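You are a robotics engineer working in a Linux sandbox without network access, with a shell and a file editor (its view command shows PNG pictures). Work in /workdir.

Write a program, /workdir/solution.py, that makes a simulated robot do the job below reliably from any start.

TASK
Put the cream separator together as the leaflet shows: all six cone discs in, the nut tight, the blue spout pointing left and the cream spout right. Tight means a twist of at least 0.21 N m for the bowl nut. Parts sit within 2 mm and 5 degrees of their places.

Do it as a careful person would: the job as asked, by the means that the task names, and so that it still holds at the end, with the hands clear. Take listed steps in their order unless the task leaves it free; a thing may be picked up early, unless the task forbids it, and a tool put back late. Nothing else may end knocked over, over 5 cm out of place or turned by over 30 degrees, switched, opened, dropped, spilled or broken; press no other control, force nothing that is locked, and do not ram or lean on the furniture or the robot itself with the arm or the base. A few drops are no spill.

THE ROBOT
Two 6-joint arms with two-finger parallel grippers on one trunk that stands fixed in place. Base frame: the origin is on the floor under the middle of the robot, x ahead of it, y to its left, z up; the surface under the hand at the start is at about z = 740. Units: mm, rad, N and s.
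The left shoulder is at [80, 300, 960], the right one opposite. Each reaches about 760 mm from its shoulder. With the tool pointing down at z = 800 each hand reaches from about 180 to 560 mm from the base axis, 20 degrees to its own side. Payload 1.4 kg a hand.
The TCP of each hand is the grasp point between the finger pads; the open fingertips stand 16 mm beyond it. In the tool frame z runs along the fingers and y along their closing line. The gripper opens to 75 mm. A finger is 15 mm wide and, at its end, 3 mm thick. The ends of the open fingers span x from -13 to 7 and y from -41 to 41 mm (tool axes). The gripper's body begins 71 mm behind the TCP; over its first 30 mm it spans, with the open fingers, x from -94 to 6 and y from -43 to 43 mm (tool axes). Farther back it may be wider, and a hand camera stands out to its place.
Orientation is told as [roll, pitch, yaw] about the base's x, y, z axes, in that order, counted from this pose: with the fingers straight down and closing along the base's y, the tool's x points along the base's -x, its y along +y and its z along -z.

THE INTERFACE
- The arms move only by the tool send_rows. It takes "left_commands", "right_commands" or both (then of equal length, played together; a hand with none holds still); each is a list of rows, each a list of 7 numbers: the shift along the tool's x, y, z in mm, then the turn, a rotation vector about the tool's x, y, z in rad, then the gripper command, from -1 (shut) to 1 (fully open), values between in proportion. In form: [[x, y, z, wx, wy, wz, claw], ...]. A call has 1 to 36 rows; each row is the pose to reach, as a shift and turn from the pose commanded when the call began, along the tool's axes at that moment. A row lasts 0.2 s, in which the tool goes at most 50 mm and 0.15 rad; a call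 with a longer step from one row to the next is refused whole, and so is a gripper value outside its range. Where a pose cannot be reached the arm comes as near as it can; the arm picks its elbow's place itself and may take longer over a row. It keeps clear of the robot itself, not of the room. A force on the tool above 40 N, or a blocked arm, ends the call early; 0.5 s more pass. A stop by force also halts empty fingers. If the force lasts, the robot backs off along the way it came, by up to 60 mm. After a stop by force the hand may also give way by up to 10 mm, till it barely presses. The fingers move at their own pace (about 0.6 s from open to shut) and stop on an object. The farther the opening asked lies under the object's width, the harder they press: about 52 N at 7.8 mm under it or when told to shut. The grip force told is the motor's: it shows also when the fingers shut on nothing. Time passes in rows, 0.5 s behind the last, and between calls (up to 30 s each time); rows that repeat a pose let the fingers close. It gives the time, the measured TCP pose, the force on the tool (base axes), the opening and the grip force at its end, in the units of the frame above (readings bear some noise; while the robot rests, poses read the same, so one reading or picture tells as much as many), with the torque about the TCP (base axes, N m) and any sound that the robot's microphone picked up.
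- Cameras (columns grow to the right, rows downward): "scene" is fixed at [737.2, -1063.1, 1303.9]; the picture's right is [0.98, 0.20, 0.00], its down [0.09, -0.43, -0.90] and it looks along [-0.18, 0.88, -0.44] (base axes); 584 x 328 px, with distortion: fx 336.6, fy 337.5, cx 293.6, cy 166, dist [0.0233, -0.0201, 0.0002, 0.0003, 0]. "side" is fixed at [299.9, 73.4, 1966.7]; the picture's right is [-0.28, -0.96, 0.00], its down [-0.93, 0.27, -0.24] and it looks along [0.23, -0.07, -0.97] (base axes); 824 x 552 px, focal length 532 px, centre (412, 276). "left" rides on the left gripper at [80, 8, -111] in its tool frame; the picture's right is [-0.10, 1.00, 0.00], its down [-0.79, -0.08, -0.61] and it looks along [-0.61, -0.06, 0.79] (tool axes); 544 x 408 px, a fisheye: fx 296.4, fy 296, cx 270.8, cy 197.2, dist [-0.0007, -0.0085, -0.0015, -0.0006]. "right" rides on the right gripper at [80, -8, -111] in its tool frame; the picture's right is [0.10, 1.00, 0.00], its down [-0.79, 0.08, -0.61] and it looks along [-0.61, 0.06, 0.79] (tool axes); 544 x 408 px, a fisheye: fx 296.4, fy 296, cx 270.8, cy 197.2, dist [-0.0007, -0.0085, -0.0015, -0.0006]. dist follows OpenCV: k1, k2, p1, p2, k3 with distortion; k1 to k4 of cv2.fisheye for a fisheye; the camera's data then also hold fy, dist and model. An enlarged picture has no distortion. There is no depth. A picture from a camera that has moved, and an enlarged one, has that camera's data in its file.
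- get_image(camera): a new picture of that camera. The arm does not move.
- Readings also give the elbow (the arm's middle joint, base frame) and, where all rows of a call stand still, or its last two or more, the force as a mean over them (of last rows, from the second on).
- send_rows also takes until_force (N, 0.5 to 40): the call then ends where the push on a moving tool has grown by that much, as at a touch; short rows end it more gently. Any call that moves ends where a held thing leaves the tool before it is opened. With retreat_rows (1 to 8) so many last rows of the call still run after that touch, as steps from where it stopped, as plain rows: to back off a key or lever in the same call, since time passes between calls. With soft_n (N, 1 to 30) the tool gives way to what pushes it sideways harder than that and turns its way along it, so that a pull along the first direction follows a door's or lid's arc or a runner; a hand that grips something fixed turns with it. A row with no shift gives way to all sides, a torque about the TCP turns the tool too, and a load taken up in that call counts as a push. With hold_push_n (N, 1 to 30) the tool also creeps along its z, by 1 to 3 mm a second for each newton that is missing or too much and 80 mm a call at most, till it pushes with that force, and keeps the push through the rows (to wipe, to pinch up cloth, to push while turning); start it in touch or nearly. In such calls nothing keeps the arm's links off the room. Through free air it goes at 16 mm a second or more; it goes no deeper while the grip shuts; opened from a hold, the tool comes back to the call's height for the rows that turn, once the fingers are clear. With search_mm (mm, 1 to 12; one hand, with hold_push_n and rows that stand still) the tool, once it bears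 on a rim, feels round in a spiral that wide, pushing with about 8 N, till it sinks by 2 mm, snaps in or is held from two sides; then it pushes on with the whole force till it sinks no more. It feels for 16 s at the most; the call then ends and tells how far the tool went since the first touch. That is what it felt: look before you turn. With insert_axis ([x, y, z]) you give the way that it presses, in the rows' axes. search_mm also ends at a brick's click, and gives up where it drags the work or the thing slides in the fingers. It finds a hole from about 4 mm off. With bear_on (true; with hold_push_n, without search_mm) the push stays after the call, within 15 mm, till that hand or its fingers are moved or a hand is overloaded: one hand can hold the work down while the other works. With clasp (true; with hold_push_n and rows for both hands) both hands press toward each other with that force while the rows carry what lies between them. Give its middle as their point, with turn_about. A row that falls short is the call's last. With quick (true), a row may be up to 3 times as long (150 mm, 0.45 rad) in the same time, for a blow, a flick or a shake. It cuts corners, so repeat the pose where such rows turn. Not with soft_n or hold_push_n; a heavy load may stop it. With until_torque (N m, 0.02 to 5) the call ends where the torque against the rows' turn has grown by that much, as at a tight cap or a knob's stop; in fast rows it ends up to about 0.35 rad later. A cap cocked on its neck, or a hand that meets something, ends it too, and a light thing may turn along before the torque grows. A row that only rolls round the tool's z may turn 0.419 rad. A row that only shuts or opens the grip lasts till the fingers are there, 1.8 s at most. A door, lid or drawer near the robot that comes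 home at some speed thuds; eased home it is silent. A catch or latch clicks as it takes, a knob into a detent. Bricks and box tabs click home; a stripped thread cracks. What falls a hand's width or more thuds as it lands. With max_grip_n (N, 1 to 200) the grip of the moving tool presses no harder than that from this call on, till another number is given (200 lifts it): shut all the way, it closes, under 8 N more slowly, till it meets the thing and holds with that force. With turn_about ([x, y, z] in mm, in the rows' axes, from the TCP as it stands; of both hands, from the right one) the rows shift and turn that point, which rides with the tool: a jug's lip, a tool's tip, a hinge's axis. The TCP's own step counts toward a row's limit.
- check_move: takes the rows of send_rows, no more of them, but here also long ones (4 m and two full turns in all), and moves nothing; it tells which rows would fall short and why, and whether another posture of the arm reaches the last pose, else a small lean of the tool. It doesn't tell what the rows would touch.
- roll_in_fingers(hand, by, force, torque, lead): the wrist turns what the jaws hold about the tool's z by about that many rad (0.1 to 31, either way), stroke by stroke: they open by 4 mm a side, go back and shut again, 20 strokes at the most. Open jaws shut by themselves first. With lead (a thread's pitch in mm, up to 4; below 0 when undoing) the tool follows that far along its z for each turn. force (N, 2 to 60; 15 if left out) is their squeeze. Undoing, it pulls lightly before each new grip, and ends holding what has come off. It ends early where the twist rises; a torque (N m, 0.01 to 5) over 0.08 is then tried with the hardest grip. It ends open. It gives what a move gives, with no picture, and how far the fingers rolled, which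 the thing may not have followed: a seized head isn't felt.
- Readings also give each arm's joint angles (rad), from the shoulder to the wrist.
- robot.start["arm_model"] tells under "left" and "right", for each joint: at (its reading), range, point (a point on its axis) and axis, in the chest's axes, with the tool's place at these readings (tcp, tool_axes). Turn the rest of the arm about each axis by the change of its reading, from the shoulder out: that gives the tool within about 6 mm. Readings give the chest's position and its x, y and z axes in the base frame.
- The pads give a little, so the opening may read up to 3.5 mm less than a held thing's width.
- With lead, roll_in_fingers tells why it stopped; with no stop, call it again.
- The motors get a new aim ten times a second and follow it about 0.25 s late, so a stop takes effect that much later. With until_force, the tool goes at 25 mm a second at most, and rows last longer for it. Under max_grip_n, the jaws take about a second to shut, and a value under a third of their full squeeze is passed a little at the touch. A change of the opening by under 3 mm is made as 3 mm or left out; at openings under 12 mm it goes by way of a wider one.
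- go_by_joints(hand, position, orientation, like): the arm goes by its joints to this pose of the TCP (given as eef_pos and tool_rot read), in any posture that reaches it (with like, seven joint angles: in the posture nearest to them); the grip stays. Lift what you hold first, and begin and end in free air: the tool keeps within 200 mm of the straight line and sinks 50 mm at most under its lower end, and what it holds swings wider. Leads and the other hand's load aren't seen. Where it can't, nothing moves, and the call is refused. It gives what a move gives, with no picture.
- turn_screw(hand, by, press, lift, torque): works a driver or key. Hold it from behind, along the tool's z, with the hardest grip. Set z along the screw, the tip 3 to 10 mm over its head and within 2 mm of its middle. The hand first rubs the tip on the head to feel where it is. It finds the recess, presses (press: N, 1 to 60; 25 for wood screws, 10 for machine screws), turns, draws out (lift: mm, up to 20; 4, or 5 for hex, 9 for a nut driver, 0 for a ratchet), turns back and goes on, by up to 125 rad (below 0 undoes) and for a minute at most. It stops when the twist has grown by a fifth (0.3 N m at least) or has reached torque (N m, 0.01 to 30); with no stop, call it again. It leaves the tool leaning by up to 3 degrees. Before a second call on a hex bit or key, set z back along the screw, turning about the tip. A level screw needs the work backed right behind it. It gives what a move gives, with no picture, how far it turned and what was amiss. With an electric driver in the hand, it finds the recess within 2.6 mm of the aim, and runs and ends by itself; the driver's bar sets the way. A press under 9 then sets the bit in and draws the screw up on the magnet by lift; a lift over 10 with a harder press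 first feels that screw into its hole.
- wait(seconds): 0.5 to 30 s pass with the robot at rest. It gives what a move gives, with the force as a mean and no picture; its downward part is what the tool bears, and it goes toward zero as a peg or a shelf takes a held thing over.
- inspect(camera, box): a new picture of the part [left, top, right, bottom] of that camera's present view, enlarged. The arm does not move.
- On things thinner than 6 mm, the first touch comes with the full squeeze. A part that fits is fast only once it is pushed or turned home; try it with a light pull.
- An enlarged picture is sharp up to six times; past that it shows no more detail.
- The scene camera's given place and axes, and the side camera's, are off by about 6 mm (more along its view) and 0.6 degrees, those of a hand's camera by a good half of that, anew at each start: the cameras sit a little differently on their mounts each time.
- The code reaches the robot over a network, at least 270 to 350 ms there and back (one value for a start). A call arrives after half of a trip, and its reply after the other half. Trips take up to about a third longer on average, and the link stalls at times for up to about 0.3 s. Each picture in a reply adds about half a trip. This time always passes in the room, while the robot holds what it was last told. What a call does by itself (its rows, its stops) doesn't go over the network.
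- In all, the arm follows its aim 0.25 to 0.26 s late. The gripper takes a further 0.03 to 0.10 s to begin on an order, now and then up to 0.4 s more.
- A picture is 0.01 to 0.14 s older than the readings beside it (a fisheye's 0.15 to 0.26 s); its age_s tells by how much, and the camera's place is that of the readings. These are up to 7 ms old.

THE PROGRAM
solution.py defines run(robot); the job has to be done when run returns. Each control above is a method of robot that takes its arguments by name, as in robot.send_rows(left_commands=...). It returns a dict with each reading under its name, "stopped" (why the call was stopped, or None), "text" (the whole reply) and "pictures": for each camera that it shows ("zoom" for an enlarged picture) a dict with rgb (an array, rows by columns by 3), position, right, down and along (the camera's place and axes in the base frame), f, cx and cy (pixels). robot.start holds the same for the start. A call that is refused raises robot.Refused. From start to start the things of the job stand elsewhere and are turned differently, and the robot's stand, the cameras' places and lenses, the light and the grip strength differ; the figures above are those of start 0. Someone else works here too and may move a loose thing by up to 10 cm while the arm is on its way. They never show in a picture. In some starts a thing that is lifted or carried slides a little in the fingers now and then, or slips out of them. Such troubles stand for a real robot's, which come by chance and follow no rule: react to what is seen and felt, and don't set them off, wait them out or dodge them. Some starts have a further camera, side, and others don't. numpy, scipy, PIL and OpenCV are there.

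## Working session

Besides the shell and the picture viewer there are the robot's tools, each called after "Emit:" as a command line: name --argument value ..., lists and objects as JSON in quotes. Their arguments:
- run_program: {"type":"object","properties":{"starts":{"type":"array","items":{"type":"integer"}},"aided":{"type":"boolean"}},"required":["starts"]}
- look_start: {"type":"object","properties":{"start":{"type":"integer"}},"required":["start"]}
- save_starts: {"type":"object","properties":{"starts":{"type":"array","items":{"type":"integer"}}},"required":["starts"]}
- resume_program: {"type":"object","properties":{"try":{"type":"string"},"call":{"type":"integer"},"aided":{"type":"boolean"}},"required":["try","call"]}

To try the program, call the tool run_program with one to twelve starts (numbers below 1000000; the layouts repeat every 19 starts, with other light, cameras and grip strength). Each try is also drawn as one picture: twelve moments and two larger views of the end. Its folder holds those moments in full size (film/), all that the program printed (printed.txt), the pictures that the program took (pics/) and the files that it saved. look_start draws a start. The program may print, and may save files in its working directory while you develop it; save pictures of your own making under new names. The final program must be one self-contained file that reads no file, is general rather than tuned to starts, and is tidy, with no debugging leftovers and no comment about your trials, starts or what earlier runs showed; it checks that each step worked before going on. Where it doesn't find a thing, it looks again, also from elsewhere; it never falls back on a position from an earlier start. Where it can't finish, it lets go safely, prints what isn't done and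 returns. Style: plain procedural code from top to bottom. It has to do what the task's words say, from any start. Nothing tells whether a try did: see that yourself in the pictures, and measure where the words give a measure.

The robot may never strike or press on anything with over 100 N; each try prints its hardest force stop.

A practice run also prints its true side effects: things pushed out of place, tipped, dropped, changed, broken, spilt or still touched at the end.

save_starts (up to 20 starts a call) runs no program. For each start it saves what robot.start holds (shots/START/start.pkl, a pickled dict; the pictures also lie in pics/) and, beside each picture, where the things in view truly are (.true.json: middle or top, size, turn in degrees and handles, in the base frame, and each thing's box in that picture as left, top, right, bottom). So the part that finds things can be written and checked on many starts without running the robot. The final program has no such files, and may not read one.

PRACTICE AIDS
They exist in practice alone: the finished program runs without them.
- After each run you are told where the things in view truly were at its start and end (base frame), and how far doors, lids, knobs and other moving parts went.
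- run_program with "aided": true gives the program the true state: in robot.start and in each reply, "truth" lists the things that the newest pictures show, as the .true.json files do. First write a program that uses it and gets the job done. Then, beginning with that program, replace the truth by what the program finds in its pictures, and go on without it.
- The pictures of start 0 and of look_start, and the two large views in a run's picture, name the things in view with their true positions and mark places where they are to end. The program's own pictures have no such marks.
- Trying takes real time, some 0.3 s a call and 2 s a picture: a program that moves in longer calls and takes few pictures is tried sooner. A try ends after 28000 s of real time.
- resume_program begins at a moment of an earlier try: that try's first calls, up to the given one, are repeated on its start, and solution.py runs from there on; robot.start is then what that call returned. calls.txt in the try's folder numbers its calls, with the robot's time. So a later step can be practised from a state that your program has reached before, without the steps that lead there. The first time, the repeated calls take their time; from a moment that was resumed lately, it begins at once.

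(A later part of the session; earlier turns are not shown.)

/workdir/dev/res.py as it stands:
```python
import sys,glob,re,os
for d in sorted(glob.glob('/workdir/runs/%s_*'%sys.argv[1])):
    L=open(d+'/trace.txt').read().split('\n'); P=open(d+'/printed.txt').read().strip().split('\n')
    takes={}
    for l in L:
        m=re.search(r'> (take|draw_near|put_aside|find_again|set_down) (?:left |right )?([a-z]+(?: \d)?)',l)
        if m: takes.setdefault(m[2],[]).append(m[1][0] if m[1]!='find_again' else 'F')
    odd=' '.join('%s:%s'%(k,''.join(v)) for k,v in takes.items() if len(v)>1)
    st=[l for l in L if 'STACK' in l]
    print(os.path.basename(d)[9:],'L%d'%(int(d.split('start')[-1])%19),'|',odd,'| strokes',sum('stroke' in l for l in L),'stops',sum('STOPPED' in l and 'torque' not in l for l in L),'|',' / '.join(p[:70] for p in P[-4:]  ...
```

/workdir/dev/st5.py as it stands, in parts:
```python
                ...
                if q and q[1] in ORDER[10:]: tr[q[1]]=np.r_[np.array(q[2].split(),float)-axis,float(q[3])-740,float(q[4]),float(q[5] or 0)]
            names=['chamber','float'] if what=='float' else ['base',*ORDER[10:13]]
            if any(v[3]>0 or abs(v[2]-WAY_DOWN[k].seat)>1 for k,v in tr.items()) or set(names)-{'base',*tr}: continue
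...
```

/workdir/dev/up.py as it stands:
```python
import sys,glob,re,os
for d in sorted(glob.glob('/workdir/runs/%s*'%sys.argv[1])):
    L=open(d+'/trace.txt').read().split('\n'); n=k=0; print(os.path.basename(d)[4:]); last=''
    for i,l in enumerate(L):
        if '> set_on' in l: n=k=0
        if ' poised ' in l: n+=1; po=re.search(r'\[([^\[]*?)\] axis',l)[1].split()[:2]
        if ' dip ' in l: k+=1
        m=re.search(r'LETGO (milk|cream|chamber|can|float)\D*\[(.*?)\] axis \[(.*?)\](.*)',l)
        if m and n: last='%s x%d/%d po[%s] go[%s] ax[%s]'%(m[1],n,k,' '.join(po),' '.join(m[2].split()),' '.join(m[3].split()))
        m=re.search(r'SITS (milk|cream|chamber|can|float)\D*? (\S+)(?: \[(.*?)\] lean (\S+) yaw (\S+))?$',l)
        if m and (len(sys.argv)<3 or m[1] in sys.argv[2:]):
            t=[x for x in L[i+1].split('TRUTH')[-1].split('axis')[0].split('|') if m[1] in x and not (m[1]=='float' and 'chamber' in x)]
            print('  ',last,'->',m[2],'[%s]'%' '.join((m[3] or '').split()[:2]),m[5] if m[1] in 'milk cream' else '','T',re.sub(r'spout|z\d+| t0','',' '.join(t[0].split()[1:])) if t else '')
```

```bash
cd /workdir && python dev/res.py 048 | cut -c1-200; python dev/up.py 048 | cut -c1-150
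```

```text
113 L18 | milk:tst | strokes 21 stops 0 | The separator is put together. / calls 703 clock 1818.2 wall 08:11 08:33 |  [ 0.5 -0.1] [ 0.1 -0.4] [-0.4 -0.6] [2. 1.7] [-0.7 -0.9]
115 L1 | disc 5:tst disc 6:tst chamber:tst | strokes 21 stops 2 | The separator is put together. / calls 656 clock 1666.0 wall 08:10 08:31 |  [ 0.7 -0. ] [-0. -0.8] [-0.3 -0.4] [2.1 1.6] [-0.9 -0.5]
117 L3 |  | strokes 20 stops 0 | The separator is put together. / calls 589 clock 1486.7 wall 08:10 08:30 |  [ 1. -0.9] [0.5 0. ] [ 0.2 -0.2] [2.7 0.6] [ 0.2 -0.1]
121 L7 | milk:tst float:tFttd | strokes 20 stops 2 | The float has left the fingers. / Not done: milk spout, float, can / calls 808 clock 2139.7 wall 08:11 08:38 |  [ 0.9 -2.3] [ 0.1 -2.5] [ 0.8 -0.7]
124 L10 | float:tst milk:tt cream:tst | strokes 21 stops 0 | The separator is put together. / calls 849 clock 2121.4 wall 08:10 08:38 |  [-1.5 0.8] [-1.1 0.8] [-1. 0.7] [ 2.7 -0.3] [-0.6 0.3]
126 L12 |  | strokes 21 stops 0 |   File "solution.py", line 1411, in far_holds /     tips, rim = hand_balls('left', 0)[0], SECTION[kind][SECTION[kind][ /                                           ~~~
130 L16 | milk:tst float:tt | strokes 21 stops 0 | The separator is put together. / calls 703 clock 1768.7 wall 08:11 08:33 |  [ 0.8 -0.2] [ 0.5 -0. ] [-0.3 -0.1] [1.6 0.5] [-1. -0.5]
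131 L17 | nut:ttFt milk:tt | strokes 21 stops 0 | The separator is put together. / calls 751 clock 1835.5 wall 08:10 08:34 |  [ 0.5 -0.4] [ 0.1 -0. ] [-0.3 0.1] [ 2.2 -0.6] [-0.7 0.3]
start113
   milk x1/7 po[0.3 0.3] go[1.1 0.5 100.6] ax[-0.3 -0.1] -> 0.06 [1. 0.6] 90.3 T  [596.4 -99. ]  y89.0
   cream x1/4 po[1.1 0.7] go[0.4 0.5 137.7] ax[0.2 0.2] -> 0.38 [0.1 1.] -88.1 T  [596.4 -99. ]  y-89.0
   chamber x3/21 po[0.8 -0.4] go[0.7 0.2 172.8] ax[-0.5 -0.1] -> 0.00 [0.1 0.8]  T [ 597. -100.] 
   float x1/5 po[0.8 0.2] go[0.8 0.2 202.1] ax[-0. -0.1] -> 0.28 [1.7 1.3]  T [ 597. -100.] 
   can x2/17 po[1.4 0.5] go[-0.7 -3.3 220.] ax[-0.8 -0.1] -> 0.24 [-0.7 -0.9]  T [ 595. -100.] 
start115
   milk x1/6 po[0.2 -0.7] go[1.1 -0.6 101.3] ax[-0.4 0.] -> 0.05 [0.9 -0.4] 90.3 T  [ 647. -150.]  y90.0
   cream x1/2 po[1.3 -0.5] go[1.6 -0.8 136.5] ax[-0.1 -0.2] -> 0.42 [1.4 -0.4] -87.9 T  [ 646.7 -150. ]  y-88.0
   chamber x1/4 po[1.3 0.5] go[1.8 0.4 172.5] ax[-0.2 -0.1] -> 0.00 [1.1 1.1]  T [ 647. -150.] 
   float x1/3 po[1.6 0.8] go[1.6 0.8 199.4] ax[-0.1 0.3] -> 0.19 [2.1 1.2]  T [ 647. -150.] 
   can x1/3 po[1. 1.2] go[-3.9 -0.4 219.6] ax[0.1 0.2] -> 0.32 [-0.9 -0.5]  T [ 645. -151.] 
start117
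   milk x1/8 po[-0.1 0.3] go[1.3 -0.4 101.1] ax[-0.6 0.2] -> 0.51 [1.1 -0.8] 87.4 T  [596.4 -1. ]  y89.0
   cream x1/10 po[1. -0.4] go[0.8 -1.2 136.6] ax[0. 0.1] -> 0.06 [0.7 -1.1] -89.7 T  [596.6 -0. ]  y-91.0
   chamber x1/1 po[0. -1.3] go[0.7 -0.3 173.] ax[-0.4 -0.5] -> 0.00 [1.1 0.1]  T [597. 0.] 
   float x1/6 po[0.9 -0.3] go[0.9 -0.3 199.6] ax[0.2 0.2] -> 0.02 [3.3 0.2]  T [597. 0.] 
   can x1/2 po[1.6 0.] go[-0.5 0.1 219.4] ax[-0.1 -0.1] -> 0.28 [0.2 -0.1]  T [595. 0.] 
start121
   milk x5/37 po[-0.8 0.] go[-2.7 -1.2 102.4] ax[0.2 0.1] -> 0.33 [-1.7 -2.2] 91.6 T  [644.9 -50.8]  y96.0
   cream x1/8 po[-1.4 -1.7] go[0.1 -2.3 138.1] ax[-0.4 0.1] -> 0.20 [0.9 -2.6] -89.0 T  [645.7 -50. ]  y-88.0
   chamber x1/12 po[0.6 -2.9] go[0.5 -1.9 173.5] ax[-0.2 -0.2] -> 0.00 [0.5 -2.2]  T [646. -50.] 
   chamber x1/12 po[0.6 -2.9] go[0.5 -1.9 173.5] ax[-0.2 -0.2] -> 4.06 [-6.6 -4.4]  T 
start124
   milk x1/3 po[0.2 -0.] go[-0.1 -0.3 100.5] ax[-0.3 -0.1] -> 0.60 [-0.1 0.2] 87.0 T  [645.7 50. ]  y88.0
   milk x1/5 po[0.6 0.1] go[1. -0.1 101.4] ax[-0.7 -0.5] -> 0.45 [0.9 -0.7] 87.8 T  [646.4 50. ]  y89.0
   cream x3/19 po[2.2 -1.] go[0.8 -0.9 136.6] ax[-0. -0.3] -> 0.03 [0.5 -1.1] -89.8 T  [645.6 48.9]  y-94.0
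   chamber x4/28 po[0.4 -0.8] go[1.2 -0. 172.1] ax[-0.3 -0.2] -> 0.00 [0.4 0.6]  T [647. 50.] 
   float x1/11 po[1.4 -0.6] go[1.4 -0.6 200.5] ax[0. 0.] -> 0.31 [1.9 -0.9]  T [647. 50.] 
   can x2/24 po[0.8 1.6] go[-0. -2.5 218.5] ax[0.1 -0.4] -> 0.27 [-0.6 0.3]  T [645. 50.] 
start126
start130
   milk x1/7 po[-0.3 -0.5] go[0.3 -0.4 100.2] ax[-0.2 -0.] -> 0.02 [0.3 0.] 89.9 T  [ 645.7 -100. ]  y88.0
   cream x3/15 po[0.5 -0.6] go[0.1 -0.8 136.3] ax[0. -0.1] -> 0.33 [0.1 -0.8] -88.3 T  [ 645.7 -100. ]  y-88.0
   chamber x1/11 po[0.9 -0.7] go[0.2 -1. 173.5] ax[-0.4 0.1] -> 0.00 [0.5 -1.1]  T [ 646. -101.] 
   float x1/4 po[0.4 -1.5] go[0.4 -1.5 200.7] ax[0. 0.1] -> 0.81 [0.9 -1.]  T [ 645. -102.] 
   float x1/5 po[0.1 -0.1] go[0.1 -0.1 199.3] ax[0.1 0.] -> 0.21 [1.6 0.6]  T [ 646. -100.] 
   can x1/12 po[0.3 0.1] go[-2.2 -0.2 219.6] ax[-0.4 0.2] -> 0.49 [-1. -0.5]  T [ 645. -100.] 
start131
   milk x3/24 po[0.1 -1.3] go[0.6 -1.1 101.6] ax[-0.3 -0.2] -> 0.85 [0.3 -0.8] 94.3 T  [ 596.3 -201. ]  y92.0
   milk x1/4 po[-0.4 -0.2] go[0.7 -0.2 100.7] ax[-0.3 -0.2] -> 0.14 [0.7 -0.1] 90.7 T  [ 596.7 -200. ]  y88.0
   cream x1/10 po[1.1 -0.2] go[0.5 0.3 137.9] ax[-0.2 -0.1] -> 0.25 [0.4 0.1] -88.8 T  [ 596. -200.]  y-90.0
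   chamber x2/5 po[1. 0.2] go[1.3 -0.1 172.7] ax[-0.5 -0.4] -> 0.00 [1. 0.3]  T [ 597. -200.] 
   float x1/2 po[1.6 -0.3] go[1.6 -0.3 198.9] ax[0.1 -0.1] -> 0.43 [1.7 -0.2]  T [ 597. -201.] 
   can x1/5 po[1.8 0.3] go[-1.9 2.6 218.4] ax[-0.2 -0.3] -> 0.43 [-0.7 0.3]  T [ 595. -200.] 
```

```bash
cd /workdir && awk '/CHECKPOINT float/{f=1} f' runs/048_start121/trace.txt | head -40 | cut -c1-190
```

```text
[737] CHECKPOINT float clock 1947
[737] > fit float
[737]   > make_ready float
[737]     PLAN float right tilt 51 head -20 cost 3.6 spot None slack 278
[737]   < make_ready {hand=right grip=<[-6.  2. 31.] y160> cost=3.6 spot=None}
[737]   > take right float <[-6.  2. 31.] y160>
[739]     see#579 r w float fit 0.92 OK at [ 463.6 -415.2  738.5] axis [-0.1 -0.1] inno [-0.1 -1.6  6.8]
[741]     see#580 r z float fit 0.65 OK at [ 464.1 -415.3  738.5] axis [-0.5  0.1] inno [ 0.1 -0.9  2.1]
[748]     gripped r tcp [ 462.3 -413.4  771.8] open 10.6 F [ 0.8  0.  -0.7] M [-1.  1. -4.]
[750]     see#581 r z float fit 0.63 OK at [ 470.9 -414.3  780.7] axis [-1.7  0.4] inno [ 1.6 -0.1  0.1]
[750]     see#582 r z float fit 0.59 NO at [ 470.9 -414.4  781.2] axis [-0.3  0.1] inno [1.4 0.4 0.2]
[750]   < take True
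[750]   > set_on right float
[750]     route r [(555, -199, 1022), (604, -67, 1084), (641, -51, 1014)] gap 8 (ends 38 8) reach 2.0
[751]     STOPPED stopped in row 18 (right hand): the held thing left the tool; the commanded pose is now the measured one
[752]   < set_on False
[752]   > make_ready float
[752]     > find_again float
[766]       see#583 r w can fit 0.70 OK at [ 733.9 -447.1  739.2] axis [-0.1 -0.2] inno [-0.3 -1.4  3.9]
[766]       see#584 r w can fit 0.69 OK at [ 733.7 -446.9  738.5] axis [-0.2 -0.1] inno [ 0.1 -3.3  4.2]
[766]       see#585 r w can fit 0.67 OK at [ 733.2 -446.8  738.9] axis [-0.2 -0.1] inno [-0.8 -0.8  3.5]
[766]       see#586 l w can fit 0.71 OK at [ 732.  -450.7  738.8] axis [-0.2 -0.3] inno [-10.7  -2.1   2.4]
[766]       see#587 l w can fit 0.00 NO at [ 729.3 -446.5  740.9] axis [-0.2 -0.2] inno [0. 0. 0.]
[766]       see#588 l w can fit 0.71 OK at [ 727.  -442.7  742.4] axis [-0.1 -0.1] inno [ 3.8  1.5 -2.9]
[766]       > find_missing (..,..,..,..)
[780]       see#589 r w can fit 0.68 OK at [ 733.4 -446.7  738. ] axis [-0.4 -0.1] inno [ 1.9 -0.3  5.3]
[780]       see#590 r w can fit 0.72 OK at [ 731.1 -445.9  739.3] axis [-0.4  0.1] inno [ 0.9 -2.5  1.6]
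[780]       see#591 r w can fit 0.66 OK at [ 730.5 -446.8  739.3] axis [-0.3 -0.1] inno [-1.  -6.6  0.3]
[780]       see#592 l w can fit 0.75 OK at [ 724.5 -441.5  743.5] axis [-0.2  0.2] inno [-3.9  1.  -9.3]
[780]       see#593 l w can fit 0.52 OK at [ 730.9 -452.1  737.5] axis [ 0.  -0.2] inno [ -5.3 -12.   12.8]
[780]       see#594 l w can fit 0.00 NO at [ 726.2 -445.8  740.8] axis [-0.2 -0.1] inno [0. 0. 0.]
[780]       > find_missing (..,..,..,..)
[783]       see#595 r z float fit 0.44 OK at [644.2 -48.7 936.6] axis [0.3 0.2] inno [ 1.5 -5.3 -1.6]
[783]       see#596 r z chamber fit 0.95 OK at [645.5 -50.1 913.9] axis [-0.4 -0.1] inno [3.  2.3 1.6]
[784]       see#597 l z base fit 0.31 NO at [644.2 -47.2 737. ] axis [-0. -0.] inno [ 0.5 -3.4 -2.4]
[784]       see#598 l z chamber fit 0.32 NO at [645.6 -50.  917.8] axis [-0.4  0.3] inno [0.2 4.1 0.4]
[784]       see#599 l z float fit 0.38 NO at [635.4 -51.2 937.9] axis [ 0.1 -0.2] inno [ 0.2 -0.3 -4. ]
[784]       PIN float [-6.4 -4.3 -0.1] [0.2 0.2] > [-6.4 -4.3]
[785]       see#600 r z chamber fit 0.95 OK at [645.3 -50.1 914. ] axis [-0.4 -0.1] inno [ 0.1  0.3 -0.7]
[785]       see#601 r z float fit 0.44 OK at [640.8 -52.4 937. ] axis [0.3 0.3] inno [ 0.1 -1.3  3.3]
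```

```bash
cd /workdir && grep -l "left the" runs/*/printed.txt runs/*/trace.txt | cut -d/ -f2 | sort -u | while read d; do echo "$d: $(grep -h 'has left' runs/$d/printed.txt | tr '\n' ' ') | $(grep -B3 -h 'held thing left' runs/$d/trace.txt 2>/dev/null | grep -E 'STOPPED|> (set_on|set_down|take)|gripped' | sed -E 's/the held thing.*//; s/ +/ /g' | cut -c1-70 | tr '\n' ' ') | $(grep -E 'Not done|put together' runs/$d/printed.txt)"; done; ls -d runs/0[34]*_start* | wc -l; grep -n "" runs/048_start121/calls.txt | sed -n 747,754p
```

```text
021_start5:  |  | 
028_start0: The milk spout has left the fingers. The cream spout has left the fingers.  | [312] > set_on right milk spout [313] STOPPED stopped in row 10 (right hand):  [377] > set_on right cream spout [378] STOPPED stopped in row 9 (right hand):   | Not done: can
028_start6:  | [713] STOPPED stopped in row 3 (right hand):   | Not done: can
029_start21: The can has left the fingers.  | [614] > set_on right can [615] STOPPED stopped in row 9 (right hand):   | The separator is put together.
029_start33: The disc has left the fingers. The disc has left the fingers.  | [78] gripped r tcp [ 593.4 -102.5 869.2] open 58.6 F [-0.6 -0.4 1.4] M [79] STOPPED stopped in row 8 (right hand):   | Not done: disc 1, disc 2, disc 3, disc 4, disc 5, disc 6, necked disc, hood, nut, milk spout, cream spout, chamber, float, can
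029_start36:  | [182] gripped r tcp [ 412.8 -262.8 759.7] open 54.3 F [-1.7 0. 3.2] M  [183] STOPPED stopped in row 2 (right hand):   | Not done: nut, milk spout, cream spout, chamber, float, can
029_start37: The milk spout has left the fingers.  | [387] > set_on right milk spout [388] STOPPED stopped in row 8 (right hand):   | Not done: milk spout, cream spout, chamber, float, can
030_start39: The disc has left the fingers.  | [258] > set_on right disc 5 [259] STOPPED stopped in row 22 (right hand):   | Not done: disc 5, disc 6, necked disc, hood, nut, milk spout, cream spout, chamber, float, can
030_start41:  | [361] gripped l tcp [590.1 0.2 939. ] open 27.0 F [-0.6 1.3 -0.2] M [  [369] gripped l tcp [590.3 -0.4 943.2] open 28.7 F [-1. 2.1 -0.2] M [- [370] STOPPED stopped in row 22 (left hand):   | The separator is put together.
030_start42: The nut has left the fingers. The can has left the fingers.  | [356] > set_on right nut [357] STOPPED stopped in row 11 (right hand):  [782] gripped r tcp [ 781.5 -411.2 841.7] open 2.4 F [-0.5 0.3 0.6] M  [783] STOPPED stopped in row 3 (right hand):   | The separator is put together.
035_start39: The nut has left the fingers.  | [342] gripped r tcp [ 406.9 -179.6 760.1] open 26.9 F [ 1.3 -0.3 0.2]  [343] STOPPED stopped in row 7 (right hand):   | The separator is put together.
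044_start61: The chamber has left the fingers.  | [528] gripped r tcp [ 710.7 -241.9 798. ] open 5.8 F [-0.8 -0.6 0. ] M [529] STOPPED stopped in row 7 (right hand):   | The separator is put together.
044_start85: The chamber has left the fingers.  | [431] gripped r tcp [ 769.4 -190.6 799.3] open 5.4 F [-3.7 -1.4 1. ] M [432] STOPPED stopped in row 9 (right hand):   | The separator is put together.
046_start94: The cream spout has left the fingers.  | [495] gripped r tcp [ 445.2 -336.9 779.3] open 4.1 F [0.4 0.4 0.8] M [ [496] STOPPED stopped in row 10 (right hand):   | The separator is put together.
048_start121: The float has left the fingers.  | [355] STOPPED stopped in row 10 (right hand):  [750] > set_on right float [751] STOPPED stopped in row 18 (right hand):   | Not done: milk spout, float, can
65
747:747 1972.1 s send_rows
748:748 1975.4 s send_rows
749:749 1978.8 s send_rows
750:750 1979.2 s inspect
751:751 1986.0 s send_rows
752:752 1987.7 s send_rows
753:753 1992.2 s send_rows
754:754 1997.6 s send_rows
```

View /workdir/runs/048_start121/film.png

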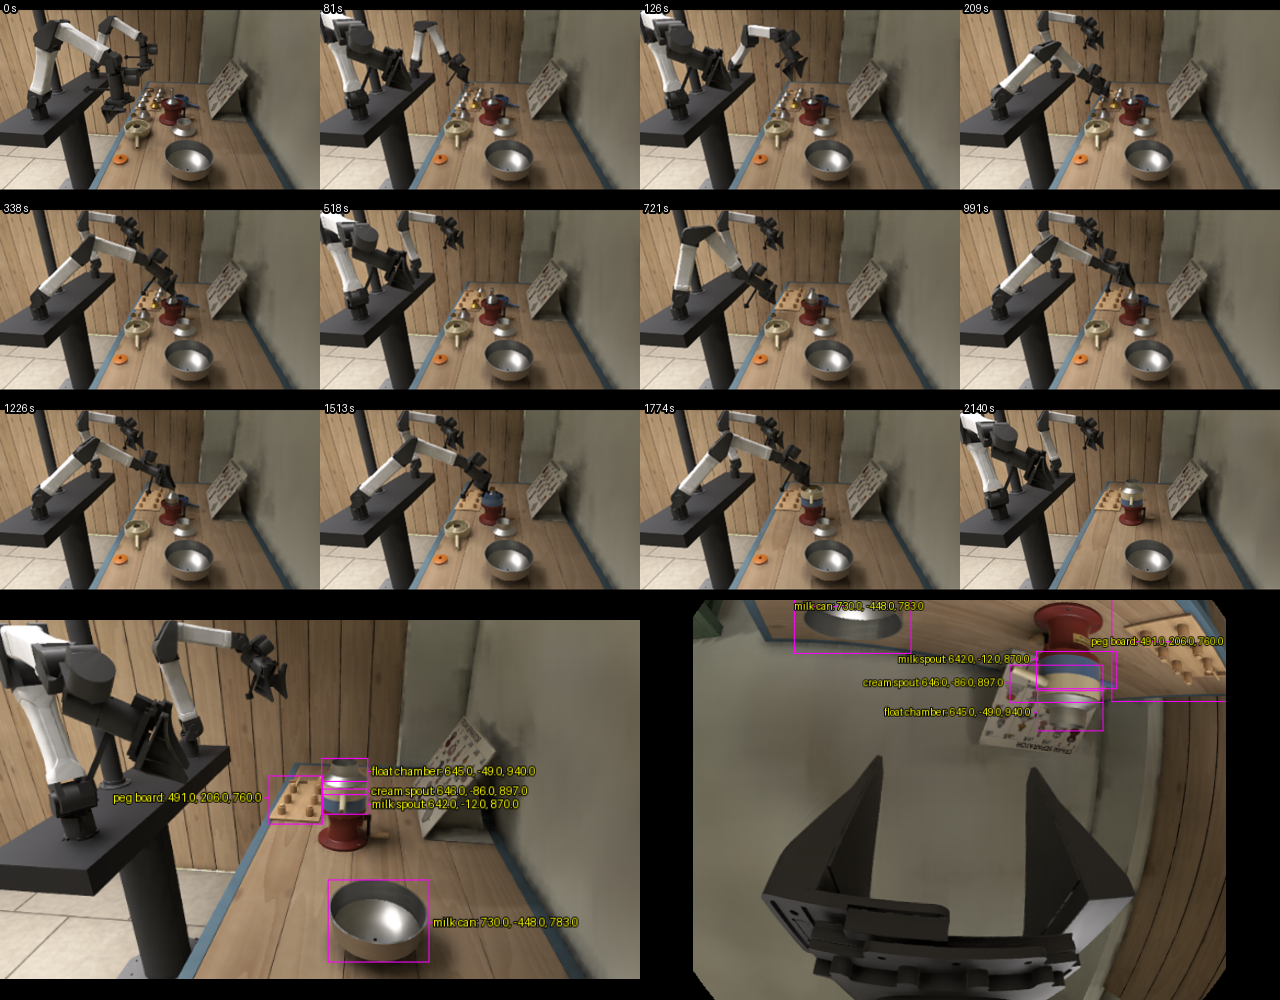

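```bash
cd /workdir && grep -E "tube|LETGO (milk|cream|cham|can|float)|TRUTH.*cream|SITS cream|TURNED|wiggled" runs/048_start124/trace.txt | awk '/LETGO milk/{c++} c>=2' | sed -E 's/at \[[^]]*\] axis \[[^]]*\]//; s/ +/ /g; s/TRUTH.*(milk spout[^|]*\| cream spout[^|]*).*/TRUTH \1/' | cut -c1-110 | head -90
```

```text
[503] LETGO milk spout [ 1. -0.1 101.4] axis [-0.7 -0.5] yaw 90.1
[508] see#340 l z milk spout-tube fit 0.67 OK yaw 87.7 inno [ 2.5 2.8 -6. ]
[509] > find_tube cream spout
[513] see#348 r z cream spout-tube fit 0.77 OK yaw 88.3 inno [-0.7 0.5 -1.4]
[520] see#350 r z cream spout-tube fit 0.67 OK yaw 91.6 inno [-1.6 0.8 -3.5]
[523] LETGO cream spout [-127.9 -168.1 1.1] axis [ 0.3 -0.1] yaw -140.0
[525] > find_tube cream spout
[549] see#366 l w milk spout-tube fit 0.64 OK yaw 88.1 inno [-0.1 -0.5 0.1]
[553] see#372 l w milk spout-tube fit 0.57 OK yaw 88.2 inno [-0.2 -0.5 0.3]
[557] see#378 l w milk spout-tube fit 0.62 OK yaw 88.2 inno [-0.5 -0.8 0.8]
[562] see#384 l w milk spout-tube fit 0.69 OK yaw 88.3 inno [-0.1 -0.5 -0.1]
[574] see#390 l w milk spout-tube fit 0.62 OK yaw 88.5 inno [ 0.8 0.4 -2. ]
[578] see#396 l w milk spout-tube fit 0.66 OK yaw 88.2 inno [-1. -1.2 2. ]
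[585] see#402 l w milk spout-tube fit 0.61 OK yaw 88.5 inno [-0.1 -0.4 -0. ]
[589] LETGO cream spout [ 0.8 -0.9 136.6] axis [-0. -0.3] yaw -90.1
[594] SITS cream spout 0.03 [ 0.5 -1.1 136.1] lean 0.1 yaw -89.8
[594] TRUTH milk spout [646.4 49. ] z840 t0 y89.0 | cream spout [645.6 48.9] z876 t0 y-94.0 
[671] wiggled True r tcp [653.1 15.1 974.5] open 5.2 F [-2.5 -1.2 -1.2] M [ 3. -9. 1.]
[684] LETGO chamber [ 1.2 -0. 172.1] axis [-0.3 -0.2]
[689] TRUTH milk spout [646.7 50. ] z840 t0 y88.0 | cream spout [646.2 49.9] z876 t0 y-95.0 
[732] LETGO flo
[738] TRUTH milk spout [646.7 50. ] z840 t0 y88.0 | cream spout [646.2 49.9] z876 t0 y-95.0 
[806] wiggled True r tcp [ 569.5 85.4 1038.8] open 5.6 F [-1.8 -1.3 -1.2] M [5. 1. 2.]
[807] TURNED milk spout 358 0.42 0.12
[807] see#606 l z milk spout-tube fit 0.69 OK yaw 86.7 inno [ 1.6 1.5 -4. ]
[808] wiggled True r tcp [ 568.3 85.8 1038.9] open 5.6 F [4.7 2. 0.1] M [-3. 3. 1.]
[809] see#611 l z milk spout-tube fit 0.72 OK yaw 86.7 inno [ 1.5 1.4 -3.8]
[810] wiggled True r tcp [ 567.6 86.2 1038.8] open 5.6 F [ 2.7 1.8 -0.1] M [ 8. -4. 9.]
[811] see#616 l z milk spout-tube fit 0.70 OK yaw 86.7 inno [ 1.5 1.4 -3.8]
[812] wiggled True r tcp [ 566.7 86.4 1038.6] open 5.6 F [ 2.7 1.1 -1.2] M [ 7. -3. 11.]
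[813] see#621 l z milk spout-tube fit 0.71 OK yaw 86.7 inno [ 1.7 1.7 -4.2]
[814] wiggled True r tcp [ 566. 86.9 1038.6] open 5.6 F [3.9 1.6 0.6] M [5. 0. 6.]
[815] see#626 l z milk spout-tube fit 0.72 OK yaw 86.6 inno [ 2.2 2.1 -5.3]
[816] wiggled True r tcp [ 564.5 88. 1038.7] open 5.6 F [ 5.1 1. -0.1] M [-2. 2. 2.]
[818] wiggled True r tcp [ 566.5 85.7 1038.3] open 5.6 F [-3.3 -1.4 -1.6] M [ 1. -2. -2.]
[819] see#635 l z milk spout-tube fit 0.69 OK yaw 86.3 inno [ 2.6 2.7 -6.2]
[820] wiggled True r tcp [ 567.9 84.9 1038.2] open 5.6 F [-3.4 -1.4 -1.4] M [-5. 4. -2.]
[821] see#640 l z milk spout-tube fit 0.72 OK yaw 86.3 inno [ 2.6 2.8 -6.1]
[822] wiggled True r tcp [ 566.6 86.7 1038.6] open 5.6 F [0.9 0.6 2.2] M [-10. 12. -1.]
[824] wiggled True r tcp [ 567.8 84.9 1039.1] open 5.6 F [ 0.8 0.2 -1.1] M [ 4. 4. -3.]
[826] wiggled True r tcp [ 566.3 86.8 1039.1] open 5.6 F [2.4 1.3 0.8] M [4. 9. 4.]
[828] wiggled True r tcp [ 567.4 86.4 1038.7] open 5.6 F [2.5 1.3 1.7] M [-10. 13. 1.]
[830] wiggled True r tcp [ 566.5 87.4 1038.5] open 5.6 F [-4.4 -2.5 -1.2] M [7. 2. 2.]
[832] wiggled True r tcp [ 566.7 86.4 1039.2] open 5.6 F [-2.2 -1.7 -2.1] M [8. 2. 3.]
[833] see#665 l z milk spout-tube fit 0.70 OK yaw 86.2 inno [ 2.7 2.8 -6.3]
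[834] wiggled True r tcp [ 567.8 84.9 1039. ] open 5.6 F [3.7 2.6 1.1] M [-7. 15. -6.]
[836] wiggled True r tcp [ 568.2 83.6 1038.6] open 5.6 F [-4.8 -0.6 -0.6] M [ 2. 11. -11.]
[838] wiggled True r tcp [ 569.5 83.4 1038.8] open 5.6 F [-3.9 -0.7 -0.6] M [ 1. 10. 0.]
[839] see#678 l z milk spout-tube fit 0.69 OK yaw 86.3 inno [ 2.8 3. -6.6]
[840] wiggled True r tcp [ 570.6 81.9 1039. ] open 5.6 F [-4.7 -1.1 0.2] M [-4. 11. -1.]
[842] wiggled True r tcp [ 569.6 82.8 1039.2] open 5.6 F [-1.2 0.5 -0.7] M [-3. -1. 0.]
[842] LETGO can [ -0. -2.5 218.5] axis [ 0.1 -0.4]
[848] see#692 l z milk spout-tube fit 0.72 OK yaw 86.2 inno [ 2.6 2.7 -6. ]
[849] TRUTH milk spout [644.1 50.1] z840 t0 y87.0 | cream spout [644.5 50.7] z876 t0 y-97.0 
```

```bash
cd /workdir && grep -E "tube|LETGO (milk|cream|cham|can|float)|TRUTH.*milk|SITS milk|TURNED|wiggled r" runs/048_start121/trace.txt | awk '/LETGO milk/{c++} c>=2' | sed -E 's/at \[[^]]*\] axis \[[^]]*\]//; s/ +/ /g; s/TRUTH.*(milk spout[^|]*).*/TRUTH \1/' | cut -c1-110 | head -14
```

```text
[644] LETGO milk spout [ -2.7 -1.2 102.4] axis [0.2 0.1] yaw 91.6
[649] SITS milk spout 0.33 [ -1.7 -2.2 101. ] lean 0.1 yaw 91.6
[649] TRUTH milk spout [644.9 -50.8] z840 t0 y96.0 
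[649] > find_tube cream spout
[666] see#507 r w milk spout-tube fit 0.87 OK yaw 95.9 inno [ 0.2 0.5 -0.5]
[688] LETGO cream spout [ 0.1 -2.3 138.1] axis [-0.4 0.1] yaw -90.0
[692] see#537 r z cream spout-tube fit 0.70 OK yaw -88.8 inno [-0.9 0.8 -2.1]
[693] TRUTH milk spout [645.2 -49.9] z840 t0 y95.0 
[713] see#552 r w cream spout-tube fit 0.78 OK yaw -88.6 inno [-0.3 0.6 -1. ]
[721] see#558 r w cream spout-tube fit 0.77 OK yaw -88.8 inno [-0.2 0.6 -0.9]
[724] see#564 r w cream spout-tube fit 0.78 OK yaw -88.7 inno [-0.3 0.7 -1.2]
[732] LETGO chamber [ 0.5 -1.9 173.5] axis [-0.2 -0.2]
[736] see#575 r z cream spout-tube fit 0.68 OK yaw -88.3 inno [-1.9 1.6 -4.6]
[737] TRUTH milk spout [645.2 -49.9] z840 t0 y95.0 
```

```bash
cd /workdir && grep -E "^\[59[34]\].*see#" runs/048_start124/trace.txt | cut -c1-130; grep -E "^\[64[89]\].*see#" runs/048_start121/trace.txt | cut -c1-130; cat dev/show.py; for d in runs/048*; do echo $d $(awk '/> centre/{f=1} /LETGO can/{f=0} f' $d/trace.txt | grep OFFSETS | python -c "
import sys,re,numpy as np
print(' '.join('(%.1f %.1f)'%tuple(np.array(re.findall(r'-?\d+\.\d*',l.split('OFFSETS')[1]),float).reshape(-1,2).mean(0)) for l in sys.stdin))") '|' $(grep OFFSETS $d/trace.txt | tail -1 | cut -d S -f3); done
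```

```text
[593]   see#411 l z cream spout fit 0.73 OK at [646.5  47.  879. ] axis [-0.3 -0.4] yaw -90.1 inno [-1.1  5.4  2.7]
[593]   see#412 l z milk spout fit 0.92 OK at [647.8  46.7 840.7] axis [-0.5 -0.2] yaw 88.4 inno [-1.   1.7  1.8]
[594]   see#413 r z base fit 0.81 OK at [647.   48.2 740.4] axis [-0.5  0.1] inno [ 0.3 -0.2  0.2]
[594]   see#414 r z milk spout fit 0.91 OK at [647.4  47.4 840.7] axis [-0.6 -0.1] yaw 88.4 inno [ 0.5 -0.2  0.1]
[594]   see#415 r z cream spout fit 0.76 OK at [646.8  47.1 876.5] axis [-0.4  0.1] yaw -89.9 inno [-0.9 -0.5  0.4]
[648]   see#490 r z milk spout fit 0.77 OK at [643.5 -49.7 842.7] axis [-0.3  0. ] yaw 91.6 inno [ 0.6  4.4 -0.9]
[648]   see#491 r z base fit 0.82 OK at [646.2 -47.8 739.9] axis [0.1 0.2] inno [1.2 0.2 1.7]
[648]   see#492 r z hood fit 0.72 OK at [642.9 -51.  854.1] axis [-0.1 -0.1] inno [-1.6  2.2 -4. ]
[649]   see#493 l z base fit 0.43 OK at [642.  -44.  743.3] axis [-0.1 -0.6] inno [ 2.4  3.2 -5. ]
[649]   see#494 l z hood fit 0.48 OK at [637.4 -40.3 856.1] axis [-0.1 -0.4] inno [  2.3   4.8 -10.7]
[649]   see#495 l z milk spout fit 0.77 OK at [644.4 -52.4 841.4] axis [-0.3 -0. ] yaw 91.6 inno [-3.   1.1  1.2]
import sys,cv2,numpy as np,glob
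sys.path.insert(0,'/workdir/dev')
from base import montage
d=sorted(glob.glob('/workdir/runs/'+sys.argv[1]+'*'))[0]; size=int(sys.argv[2]); ims=[]
for a in sys.argv[3:]:
    f=f'{d}/see_{int(a):03d}.jpg' if a.isdigit() else f'{d}/snap_{a}.jpg' if '.' not in a else f'{d}/{a}'
    im=cv2.imread(f)[...,::-1]; k=size/max(im.shape[:2]); ims.append(cv2.resize(im,None,fx=k,fy=k,interpolation=cv2.INTER_AREA))
montage(ims,min(len(ims),1400//size),'/workdir/tmp/a.png')
runs/048_start113 (1.9 0.8) (1.1 0.4) (0.5 0.3) (0.3 0.2) | [0. 0.] [-0.1 -0.1] [0.5 0. ]
runs/048_start115 (1.6 -0.1) (0.9 -0.1) (0.9 -0.7) (0.9 -0.8) (-0.2 -0.5) | [ 0.2 -0.3] [-0.2 -0.4] [-0.5 -0.3]
runs/048_start117 (1.6 0.2) (1.5 0.2) (1.2 -0.0) (1.2 -0.1) (1.1 -0.0) (1.0 0.1) (0.6 -0.1) | [ 0.6 -0. ] [ 0.4 -0.1] [ 0.4 -0. ]
runs/048_start121 |
runs/048_start124 (1.2 0.3) (1.3 0.2) (1.1 0.2) (0.9 0.0) (1.5 -1.7) (-1.2 0.2) (-1.1 0.1) (0.1 -1.4) (-1.2 0.2) (0.0 -1.3) (-1.2 0.2) (-0.1 -0.8) (-1.0 0.5) (-0.8 0.3) (-1.0 0.5) (-0.8 0.3) (-0.8 0.4) (-0.2 -0.0) | [-0.5 0.2] [-0.4 0.3] [-0. -0.2]
runs/048_start126 |
runs/048_start130 (1.4 -0.1) (1.4 -0.1) (1.5 -0.3) (0.4 0.0) | [ 0.9 -0.3] [ 0.3 -0.3] [0.1 0.1]
runs/048_start131 (1.4 -0.3) (1.0 -0.1) (0.8 -0.0) (-0.2 -0.1) | [ 0.1 -0.1] [-0.2 0.1] [-0.4 -0.8]
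```

```bash
cd /workdir && python dev/show.py 048_start124 450 415 && cp tmp/a.png tmp/b.png && python dev/show.py 048_start121 450 495 493 && python -c "
import cv2,numpy as np
a,b=cv2.imread('tmp/a.png'),cv2.imread('tmp/b.png'); cv2.imwrite('tmp/a.png',np.hstack([b[:450,:450],a[:450,:900]]))"
```

```text
(no output)
```

View /workdir/tmp/a.png

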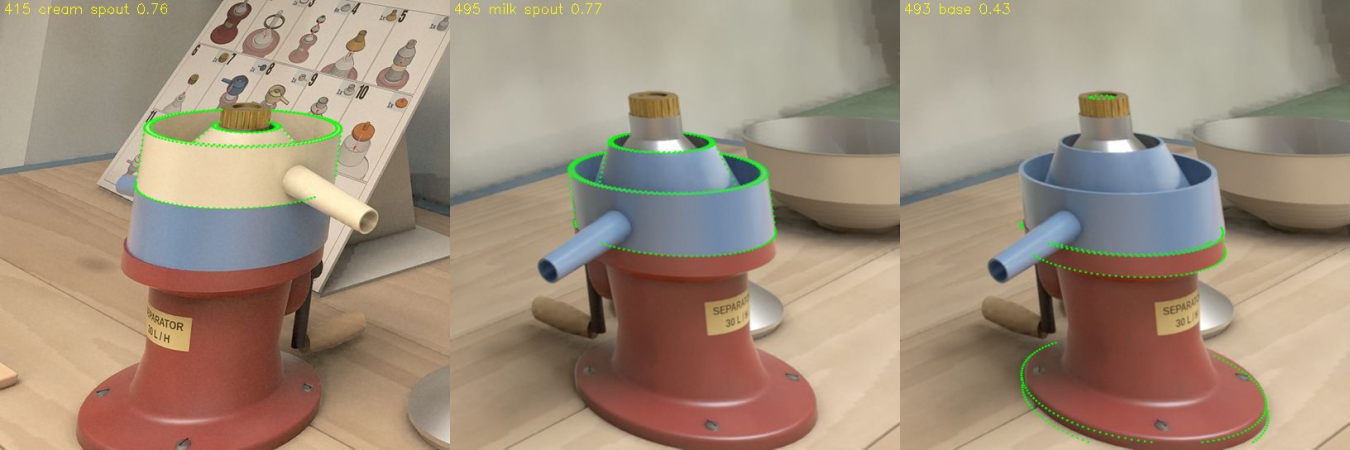

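```bash
cd /workdir && grep -E "l . base fit" runs/048_start121/trace.txt | sed -E 's/ +/ /g' | awk '{print $1,$7}' | tr '\n' ' ' | cut -c1-1500; echo; for d in runs/048*; do echo $d $(grep -E " base fit" $d/trace.txt | awk '{n++; if($7<0.6) k++} END{print k+0"/"n}'); done; grep -E "^\[(57[0-9]|58[0-9])\]" runs/048_start121/trace.txt | sed -E 's/ +/ /g' | cut -c1-120 | head -40
```

```text
[27] 0.32 [34] 0.71 [42] 0.84 [54] 0.71 [58] 0.74 [69] 0.60 [83] 0.72 [87] 0.72 [100] 0.67 [116] 0.64 [121] 0.63 [131] 0.59 [143] 0.77 [147] 0.81 [157] 0.85 [170] 0.36 [176] 0.32 [191] 0.23 [203] 0.79 [207] 0.85 [215] 0.88 [230] 0.37 [234] 0.34 [244] 0.33 [256] 0.36 [261] 0.33 [273] 0.36 [289] 0.33 [296] 0.34 [299] 0.33 [307] 0.36 [313] 0.31 [327] 0.34 [334] 0.35 [338] 0.36 [352] 0.33 [358] 0.35 [365] 0.33 [375] 0.34 [378] 0.32 [381] 0.34 [410] 0.31 [432] 0.32 [454] 0.33 [480] 0.32 [499] 0.33 [507] 0.34 [549] 0.34 [555] 0.25 [559] 0.25 [564] 0.27 [568] 0.31 [572] 0.27 [584] 0.26 [588] 0.26 [592] 0.28 [598] 0.30 [604] 0.45 [609] 0.49 [614] 0.40 [618] 0.46 [622] 0.45 [627] 0.44 [632] 0.47 [636] 0.50 [639] 0.49 [644] 0.45 [649] 0.43 [661] 0.50 [667] 0.51 [673] 0.41 [677] 0.38 [684] 0.39 [688] 0.38 [693] 0.44 [710] 0.55 [714] 0.53 [722] 0.54 [725] 0.55 [732] 0.53 [737] 0.50 [784] 0.31 

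runs/048_start113 3/126
runs/048_start115 1/115
runs/048_start117 3/116
runs/048_start121 67/149
runs/048_start124 3/165
runs/048_start126 2/75
runs/048_start130 0/130
runs/048_start131 3/156
[570] dip milk spout [ -1.4 0.3 110.2] axis [-0.1 -0.2] yaw 90.8
[571] see#381 r z milk spout fit 0.29 NO at [643.9 -45.3 849.1] axis [ 0.3 -1.1] yaw 91.2 inno [ 1.1 -1.4 2.3]
[571] see#382 r z milk spout fit 0.82 OK at [643.6 -45.6 845.9] axis [ 0.2 -0.9] yaw 92.1 inno [ 1.2 -4.6 2. ]
[571] see#383 r z base fit 0.82 OK at [646. -48.5 740. ] axis [-0.1 -0.2] inno [-0.6 -0.6 0.6]
[571] see#384 r z hood fit 0.76 OK at [646.6 -47.8 852.2] axis [-0. -0.3] inno [-0.6 0.3 0.5]
[572] see#385 l z base fit 0.27 NO at [643.2 -45.3 743. ] axis [-0.1 -0.1] inno [ 1.8 2.8 -3.4]
[572] see#386 l z hood fit 0.33 NO at [648.2 -52.1 851.1] axis [-0.8 -0.7] inno [-2.1 -1.7 4.1]
[572] see#387 l z milk spout fit 0.32 NO at [640.8 -43.3 847.1] axis [ 0.1 -0.7] yaw 91.6 inno [ 0.4 1.9 -2.7]
[572] see#388 l z milk spout fit 0.62 OK at [642.6 -46.3 850.7] axis [-0.2 -0.5] yaw 91.1 inno [-0.9 5.2 0.8]
[573] dip milk spout [ 0.2 0.5 109.1] axis [0. 0.2] yaw 89.9
[574] dip milk spout [ 0.2 -0.6 110. ] axis [0.2 0. ] yaw 89.6
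[575] dip milk spout [ -1. 0.2 106.4] axis [0.2 0. ] yaw 89.8
[576] dip milk spout [ -0.1 -0.8 107.6] axis [0.1 0.2] yaw 90.0
[577] dip milk spout [ 0.5 0.8 109.6] axis [-0.2 0. ] yaw 90.1
[578] dip milk spout [ -0.1 -1.2 108.6] axis [0.2 0.2] yaw 89.9
[579] dip milk spout [ -0.5 0.4 109.8] axis [-0.1 -0.2] yaw 89.9
[580] dip milk spout [ 0.6 -0.5 111.1] axis [-0.1 -0.2] yaw 90.0
[581] dip milk spout [ -1.1 0.7 109.2] axis [0.1 0. ] yaw 89.9
[582] dip milk spout [ 0.2 -0.7 108.8] axis [ 0. -0.] yaw 89.9
[583] see#389 r z milk spout fit 0.34 NO at [646.8 -47.5 847.8] axis [-0.3 -0.6] yaw 89.3 inno [ 1.2 -1.5 2.7]
[583] see#390 r z milk spout fit 0.84 OK at [645.9 -48.1 844.4] axis [ 0.3 -0.9] yaw 91.0 inno [ 1.5 -5. 1.8]
[583] see#391 r z base fit 0.82 OK at [646. -48.5 740. ] axis [ 0. -0.2] inno [-0.9 -0.5 0.4]
[583] see#392 r z hood fit 0.67 OK at [646.8 -47.8 852.2] axis [ 0. -0.2] inno [-0.6 0.5 0.5]
[584] see#393 l z base fit 0.26 NO at [644.1 -46.7 741.9] axis [-0. -0.1] inno [ 1. 1.6 -2.1]
[584] see#394 l z hood fit 0.31 NO at [650.4 -54.9 850.2] axis [-0.7 -0.7] inno [-3.5 -3. 7.3]
[584] see#395 l z milk spout fit 0.36 NO at [643. -45.6 845.2] axis [ 0.4 -1. ] yaw 90.2 inno [ 0.2 1.7 -2.8]
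[584] see#396 l z milk spout fit 0.62 OK at [644.5 -48.1 848.6] axis [-0.1 -0.5] yaw 89.9 inno [-0.8 5. 0.2]
[584] poised milk spout [ -0.1 -0. 107.9] axis [ 0.1 -0.4] yaw 89.9
[584] opening [0. 0.]
[585] sunk 8 milk spout [ 0.2 0.1 103.7] axis [-0.1 -0.3] yaw 89.8
[586] sunk 2 milk spout [ 0.4 -0.4 103.3] axis [-0.1 -0.4] yaw 89.8
[587] see#397 r z milk spout fit 0.83 OK at [646.6 -48.7 840.5] axis [-0.2 -0.5] yaw 90.0 inno [ 0.7 -3.8 1.8]
[587] see#398 r z base fit 0.81 OK at [645.9 -48.6 740.2] axis [-0. -0.1] inno [-0.7 -0.6 -0.1]
[587] see#399 r z hood fit 0.75 OK at [646.5 -47.9 852.3] axis [-0.1 -0.2] inno [-0.5 0.1 0.4]
[588] see#400 l z base fit 0.26 NO at [644.3 -46.8 741.8] axis [-0.2 -0. ] inno [ 1. 1.5 -1.9]
[588] see#401 l z hood fit 0.29 NO at [658.8 -66.1 846.2] axis [-0.5 -0.5] inno [-8.9 -8.2 19.6]
[588] see#402 l z milk spout fit 0.28 NO at [643.5 -45.8 842.7] axis [ 0.2 -1.4] yaw 89.3 inno [ 1.1 2. -2.7]
[588] see#403 l z milk spout fit 0.63 OK at [646. -49.5 844.8] axis [-0.7 0. ] yaw 89.5 inno [-0.6 3.8 1.6]
[589] sunk -8 milk spout [ 0.8 -0.3 104.5] axis [-0.5 0.2] yaw 89.5
```

```bash
cd /workdir && awk '/> centre/{f=1} /LETGO can/{f=0} f' runs/048_start124/trace.txt | grep -E "gauge|see#" | grep -v tube | sed -E 's/axis.*inno/inno/; s/ +/ /g' | sed -n 16,40p | cut -c1-120; grep -n "gauge" runs/048_start124/trace.txt | cut -d' ' -f1,7- | head -22 | cut -c1-100
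```

```text
[813] see#619 l z base fit 0.82 OK at [647.9 46.3 739.7] inno [-0.9 -1.1 1.6]
[813] see#620 l z milk spout fit 0.90 OK at [649. 45.9 839.4] inno [-2.2 -2.1 4.5]
[813] see#622 l z cream spout fit 0.62 OK at [647.4 47.3 876.3] inno [-0.9 -0.7 1.4]
[813] see#623 l z chamber fit 0.91 OK at [646.7 47.1 912.5] inno [-0.8 -0.5 1.2]
[813] gauge l [1.17, 0.47] [1.08, 0.37] [0.66, 0.13]
[815] see#624 l z base fit 0.82 OK at [648.2 46. 739.5] inno [-1. -1.4 2. ]
[815] see#625 l z milk spout fit 0.91 OK at [648.2 45.9 839.5] inno [-2.3 -1.9 4.2]
[815] see#627 l z cream spout fit 0.78 OK at [650.6 42.1 874.6] inno [-4.3 -2.9 6.5]
[815] see#628 l z chamber fit 0.92 OK at [645.7 47.3 912.6] inno [-0.7 -0.3 0.4]
[815] gauge l [0.68, 0.13] [4.24, -4.65] [0.03, 0.01]
[817] see#629 l z base fit 0.84 OK at [648.1 46.1 739.6] inno [-1. -1.3 1.9]
[817] see#630 l z milk spout fit 0.93 OK at [646.6 46.1 839.6] inno [-2.5 -1.7 3.3]
[817] see#631 l z cream spout fit 0.77 OK at [649.2 42.2 874.6] inno [-3.5 -2.8 5.5]
[817] see#632 l z chamber fit 0.91 OK at [644.5 47.4 912.5] inno [-0.9 -0.3 -0.2]
[817] gauge l [-0.9, 0.34] [-1.03, 0.4] [-1.39, 0.29]
[819] see#633 l z base fit 0.86 OK at [648. 46.3 739.7] inno [-0.8 -1.1 1.6]
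[819] see#634 l z milk spout fit 0.90 OK at [645.8 47.3 840.2] inno [-0.8 -1.1 2.2]
[819] see#636 l z cream spout fit 0.78 OK at [645.3 47.5 876.4] inno [ 0.4 -0.7 1.2]
[819] see#637 l z chamber fit 0.92 OK at [644.1 48. 912.7] inno [-0.2 -0.2 0.6]
[819] gauge l [-0.96, 0.35] [-1.08, 0.47] [-1.29, 0.19]
[821] see#638 l z base fit 0.87 OK at [648. 46.4 739.7] inno [-0.8 -1.1 1.7]
[821] see#639 l z milk spout fit 0.94 OK at [646.5 46.5 839.7] inno [-1.6 -1.7 3.7]
[821] see#641 l z cream spout fit 0.80 OK at [649.2 42.2 874.9] inno [-3.9 -2.7 6.9]
[821] see#642 l z chamber fit 0.93 OK at [644. 48.1 912.8] inno [-0.2 -0.1 0.5]
[821] gauge l [-0.94, 0.43] [2.9, -4.61] [-1.48, 0.41]
981:[738] -0.54]
1105:[807]  gauge l [1.36, 0.61] [1.43, 0.56] [0.98, 0.43]
1113:[809]  gauge l [1.42, 0.51] [1.51, 0.49] [1.04, 0.35]
1121:[811]  gauge l [1.28, 0.68] [1.3, 0.53] [0.8, 0.38]
1129:[813]  gauge l [1.17, 0.47] [1.08, 0.37] [0.66, 0.13]
1137:[815]  gauge l [0.68, 0.13] [4.24, -4.65] [0.03, 0.01]
1144:[817]  gauge l [-0.9, 0.34] [-1.03, 0.4] [-1.39, 0.29]
1152:[819]  gauge l [-0.96, 0.35] [-1.08, 0.47] [-1.29, 0.19]
1160:[821]  gauge l [-0.94, 0.43] [2.9, -4.61] [-1.48, 0.41]
1167:[823]  gauge l [-0.93, 0.38] [-1.08, 0.43] [-1.38, 0.3]
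1174:[825]  gauge l [-0.95, 0.43] [2.46, -4.13] [-1.4, 0.34]
1181:[827]  gauge l [-0.94, 0.4] [-1.06, 0.5] [-1.42, 0.37]
1188:[829]  gauge l [-0.95, 0.37] [1.53, -2.83] [-1.0, 0.54]
1195:[831]  gauge l [-0.92, 0.32] [-1.57, 1.1] [-0.85, 0.42]
1203:[833]  gauge l [-0.95, 0.31] [-0.91, 0.36] [-0.91, 0.47]
1210:[835]  gauge l [-0.94, 0.36] [-1.58, 1.05] [-0.93, 0.48]
1217:[837]  gauge l [-0.95, 0.37] [-0.97, 0.48] [-0.91, 0.45]
1225:[839]  gauge l [-0.96, 0.38] [-1.22, 0.62] [-0.71, 0.5]
1232:[841]  gauge l [-0.76, 0.31] [-0.51, 0.13] [-0.23, 0.17]
1248:[848] 0.39] [-0.3, 0.17] [-0.39, 0.32]
1253:[849] 0.66] [-0.65, 0.3] [-0.32, 0.37]
```

```bash
cd /workdir/dev && sed -i "s/names=\['chamber','float'\] if what=='float' else \['base',\*ORDER\[10:13\]\]/names=['chamber','float'] if what=='float' else ['base','chamber'] if what=='pair' else ['base',*ORDER[10:13]]/" st5.py && (python st5.py stack '04[3468]' > /tmp/o1.txt 2>&1 &) ; python st5.py pair '04[3468]' ; sleep 15; cat /tmp/o1.txt
```

```text
no start131 551 [0.34 0.22]
no start131 628 [0.43 0.28]
no start131 631 [0.28 0.31]
('chamber', False) 36 mean [-0.23 -0.32 -0.41  0.45] sd [0.3  0.49 0.28 0.67] max [0.81 1.46 0.92 2.02]
('chamber', True) 50 mean [-0.28  0.03 -0.29  0.51] sd [0.4  0.57 0.41 0.7 ] max [1.25 1.49 1.39 2.54]
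no start131 551 [0.34 0.57 0.66 0.17]
no start131 628 [0.43 0.57 0.54 0.29]
no start131 631 [0.28 0.59 0.56 0.28]
('milk spout', False) 36 mean [-0.18  0.11 -0.44  0.86] sd [0.69 0.4  0.68 0.98] max [3.75 1.08 2.44 4.94]
('cream spout', False) 36 mean [-0.15 -0.18 -0.57  0.64] sd [0.45 0.3  0.67 0.76] max [1.22 0.64 2.29 2.96]
('chamber', False) 36 mean [-0.26 -0.08 -0.42  0.33] sd [0.29 0.41 0.3  0.81] max [0.79 0.91 1.18 2.5 ]
('milk spout', True) 50 mean [-0.03  0.12  0.    0.36] sd [0.36 0.35 0.51 0.72] max [0.88 0.78 1.59 1.74]
('cream spout', True) 50 mean [-0.2  -0.07 -0.28  0.52] sd [0.41 0.38 0.58 0.82] max [1.33 1.01 2.08 2.97]
('chamber', True) 50 mean [-0.24  0.16 -0.19  0.43] sd [0.39 0.44 0.44 0.74] max [1.18 1.32 1.35 2.79]
```

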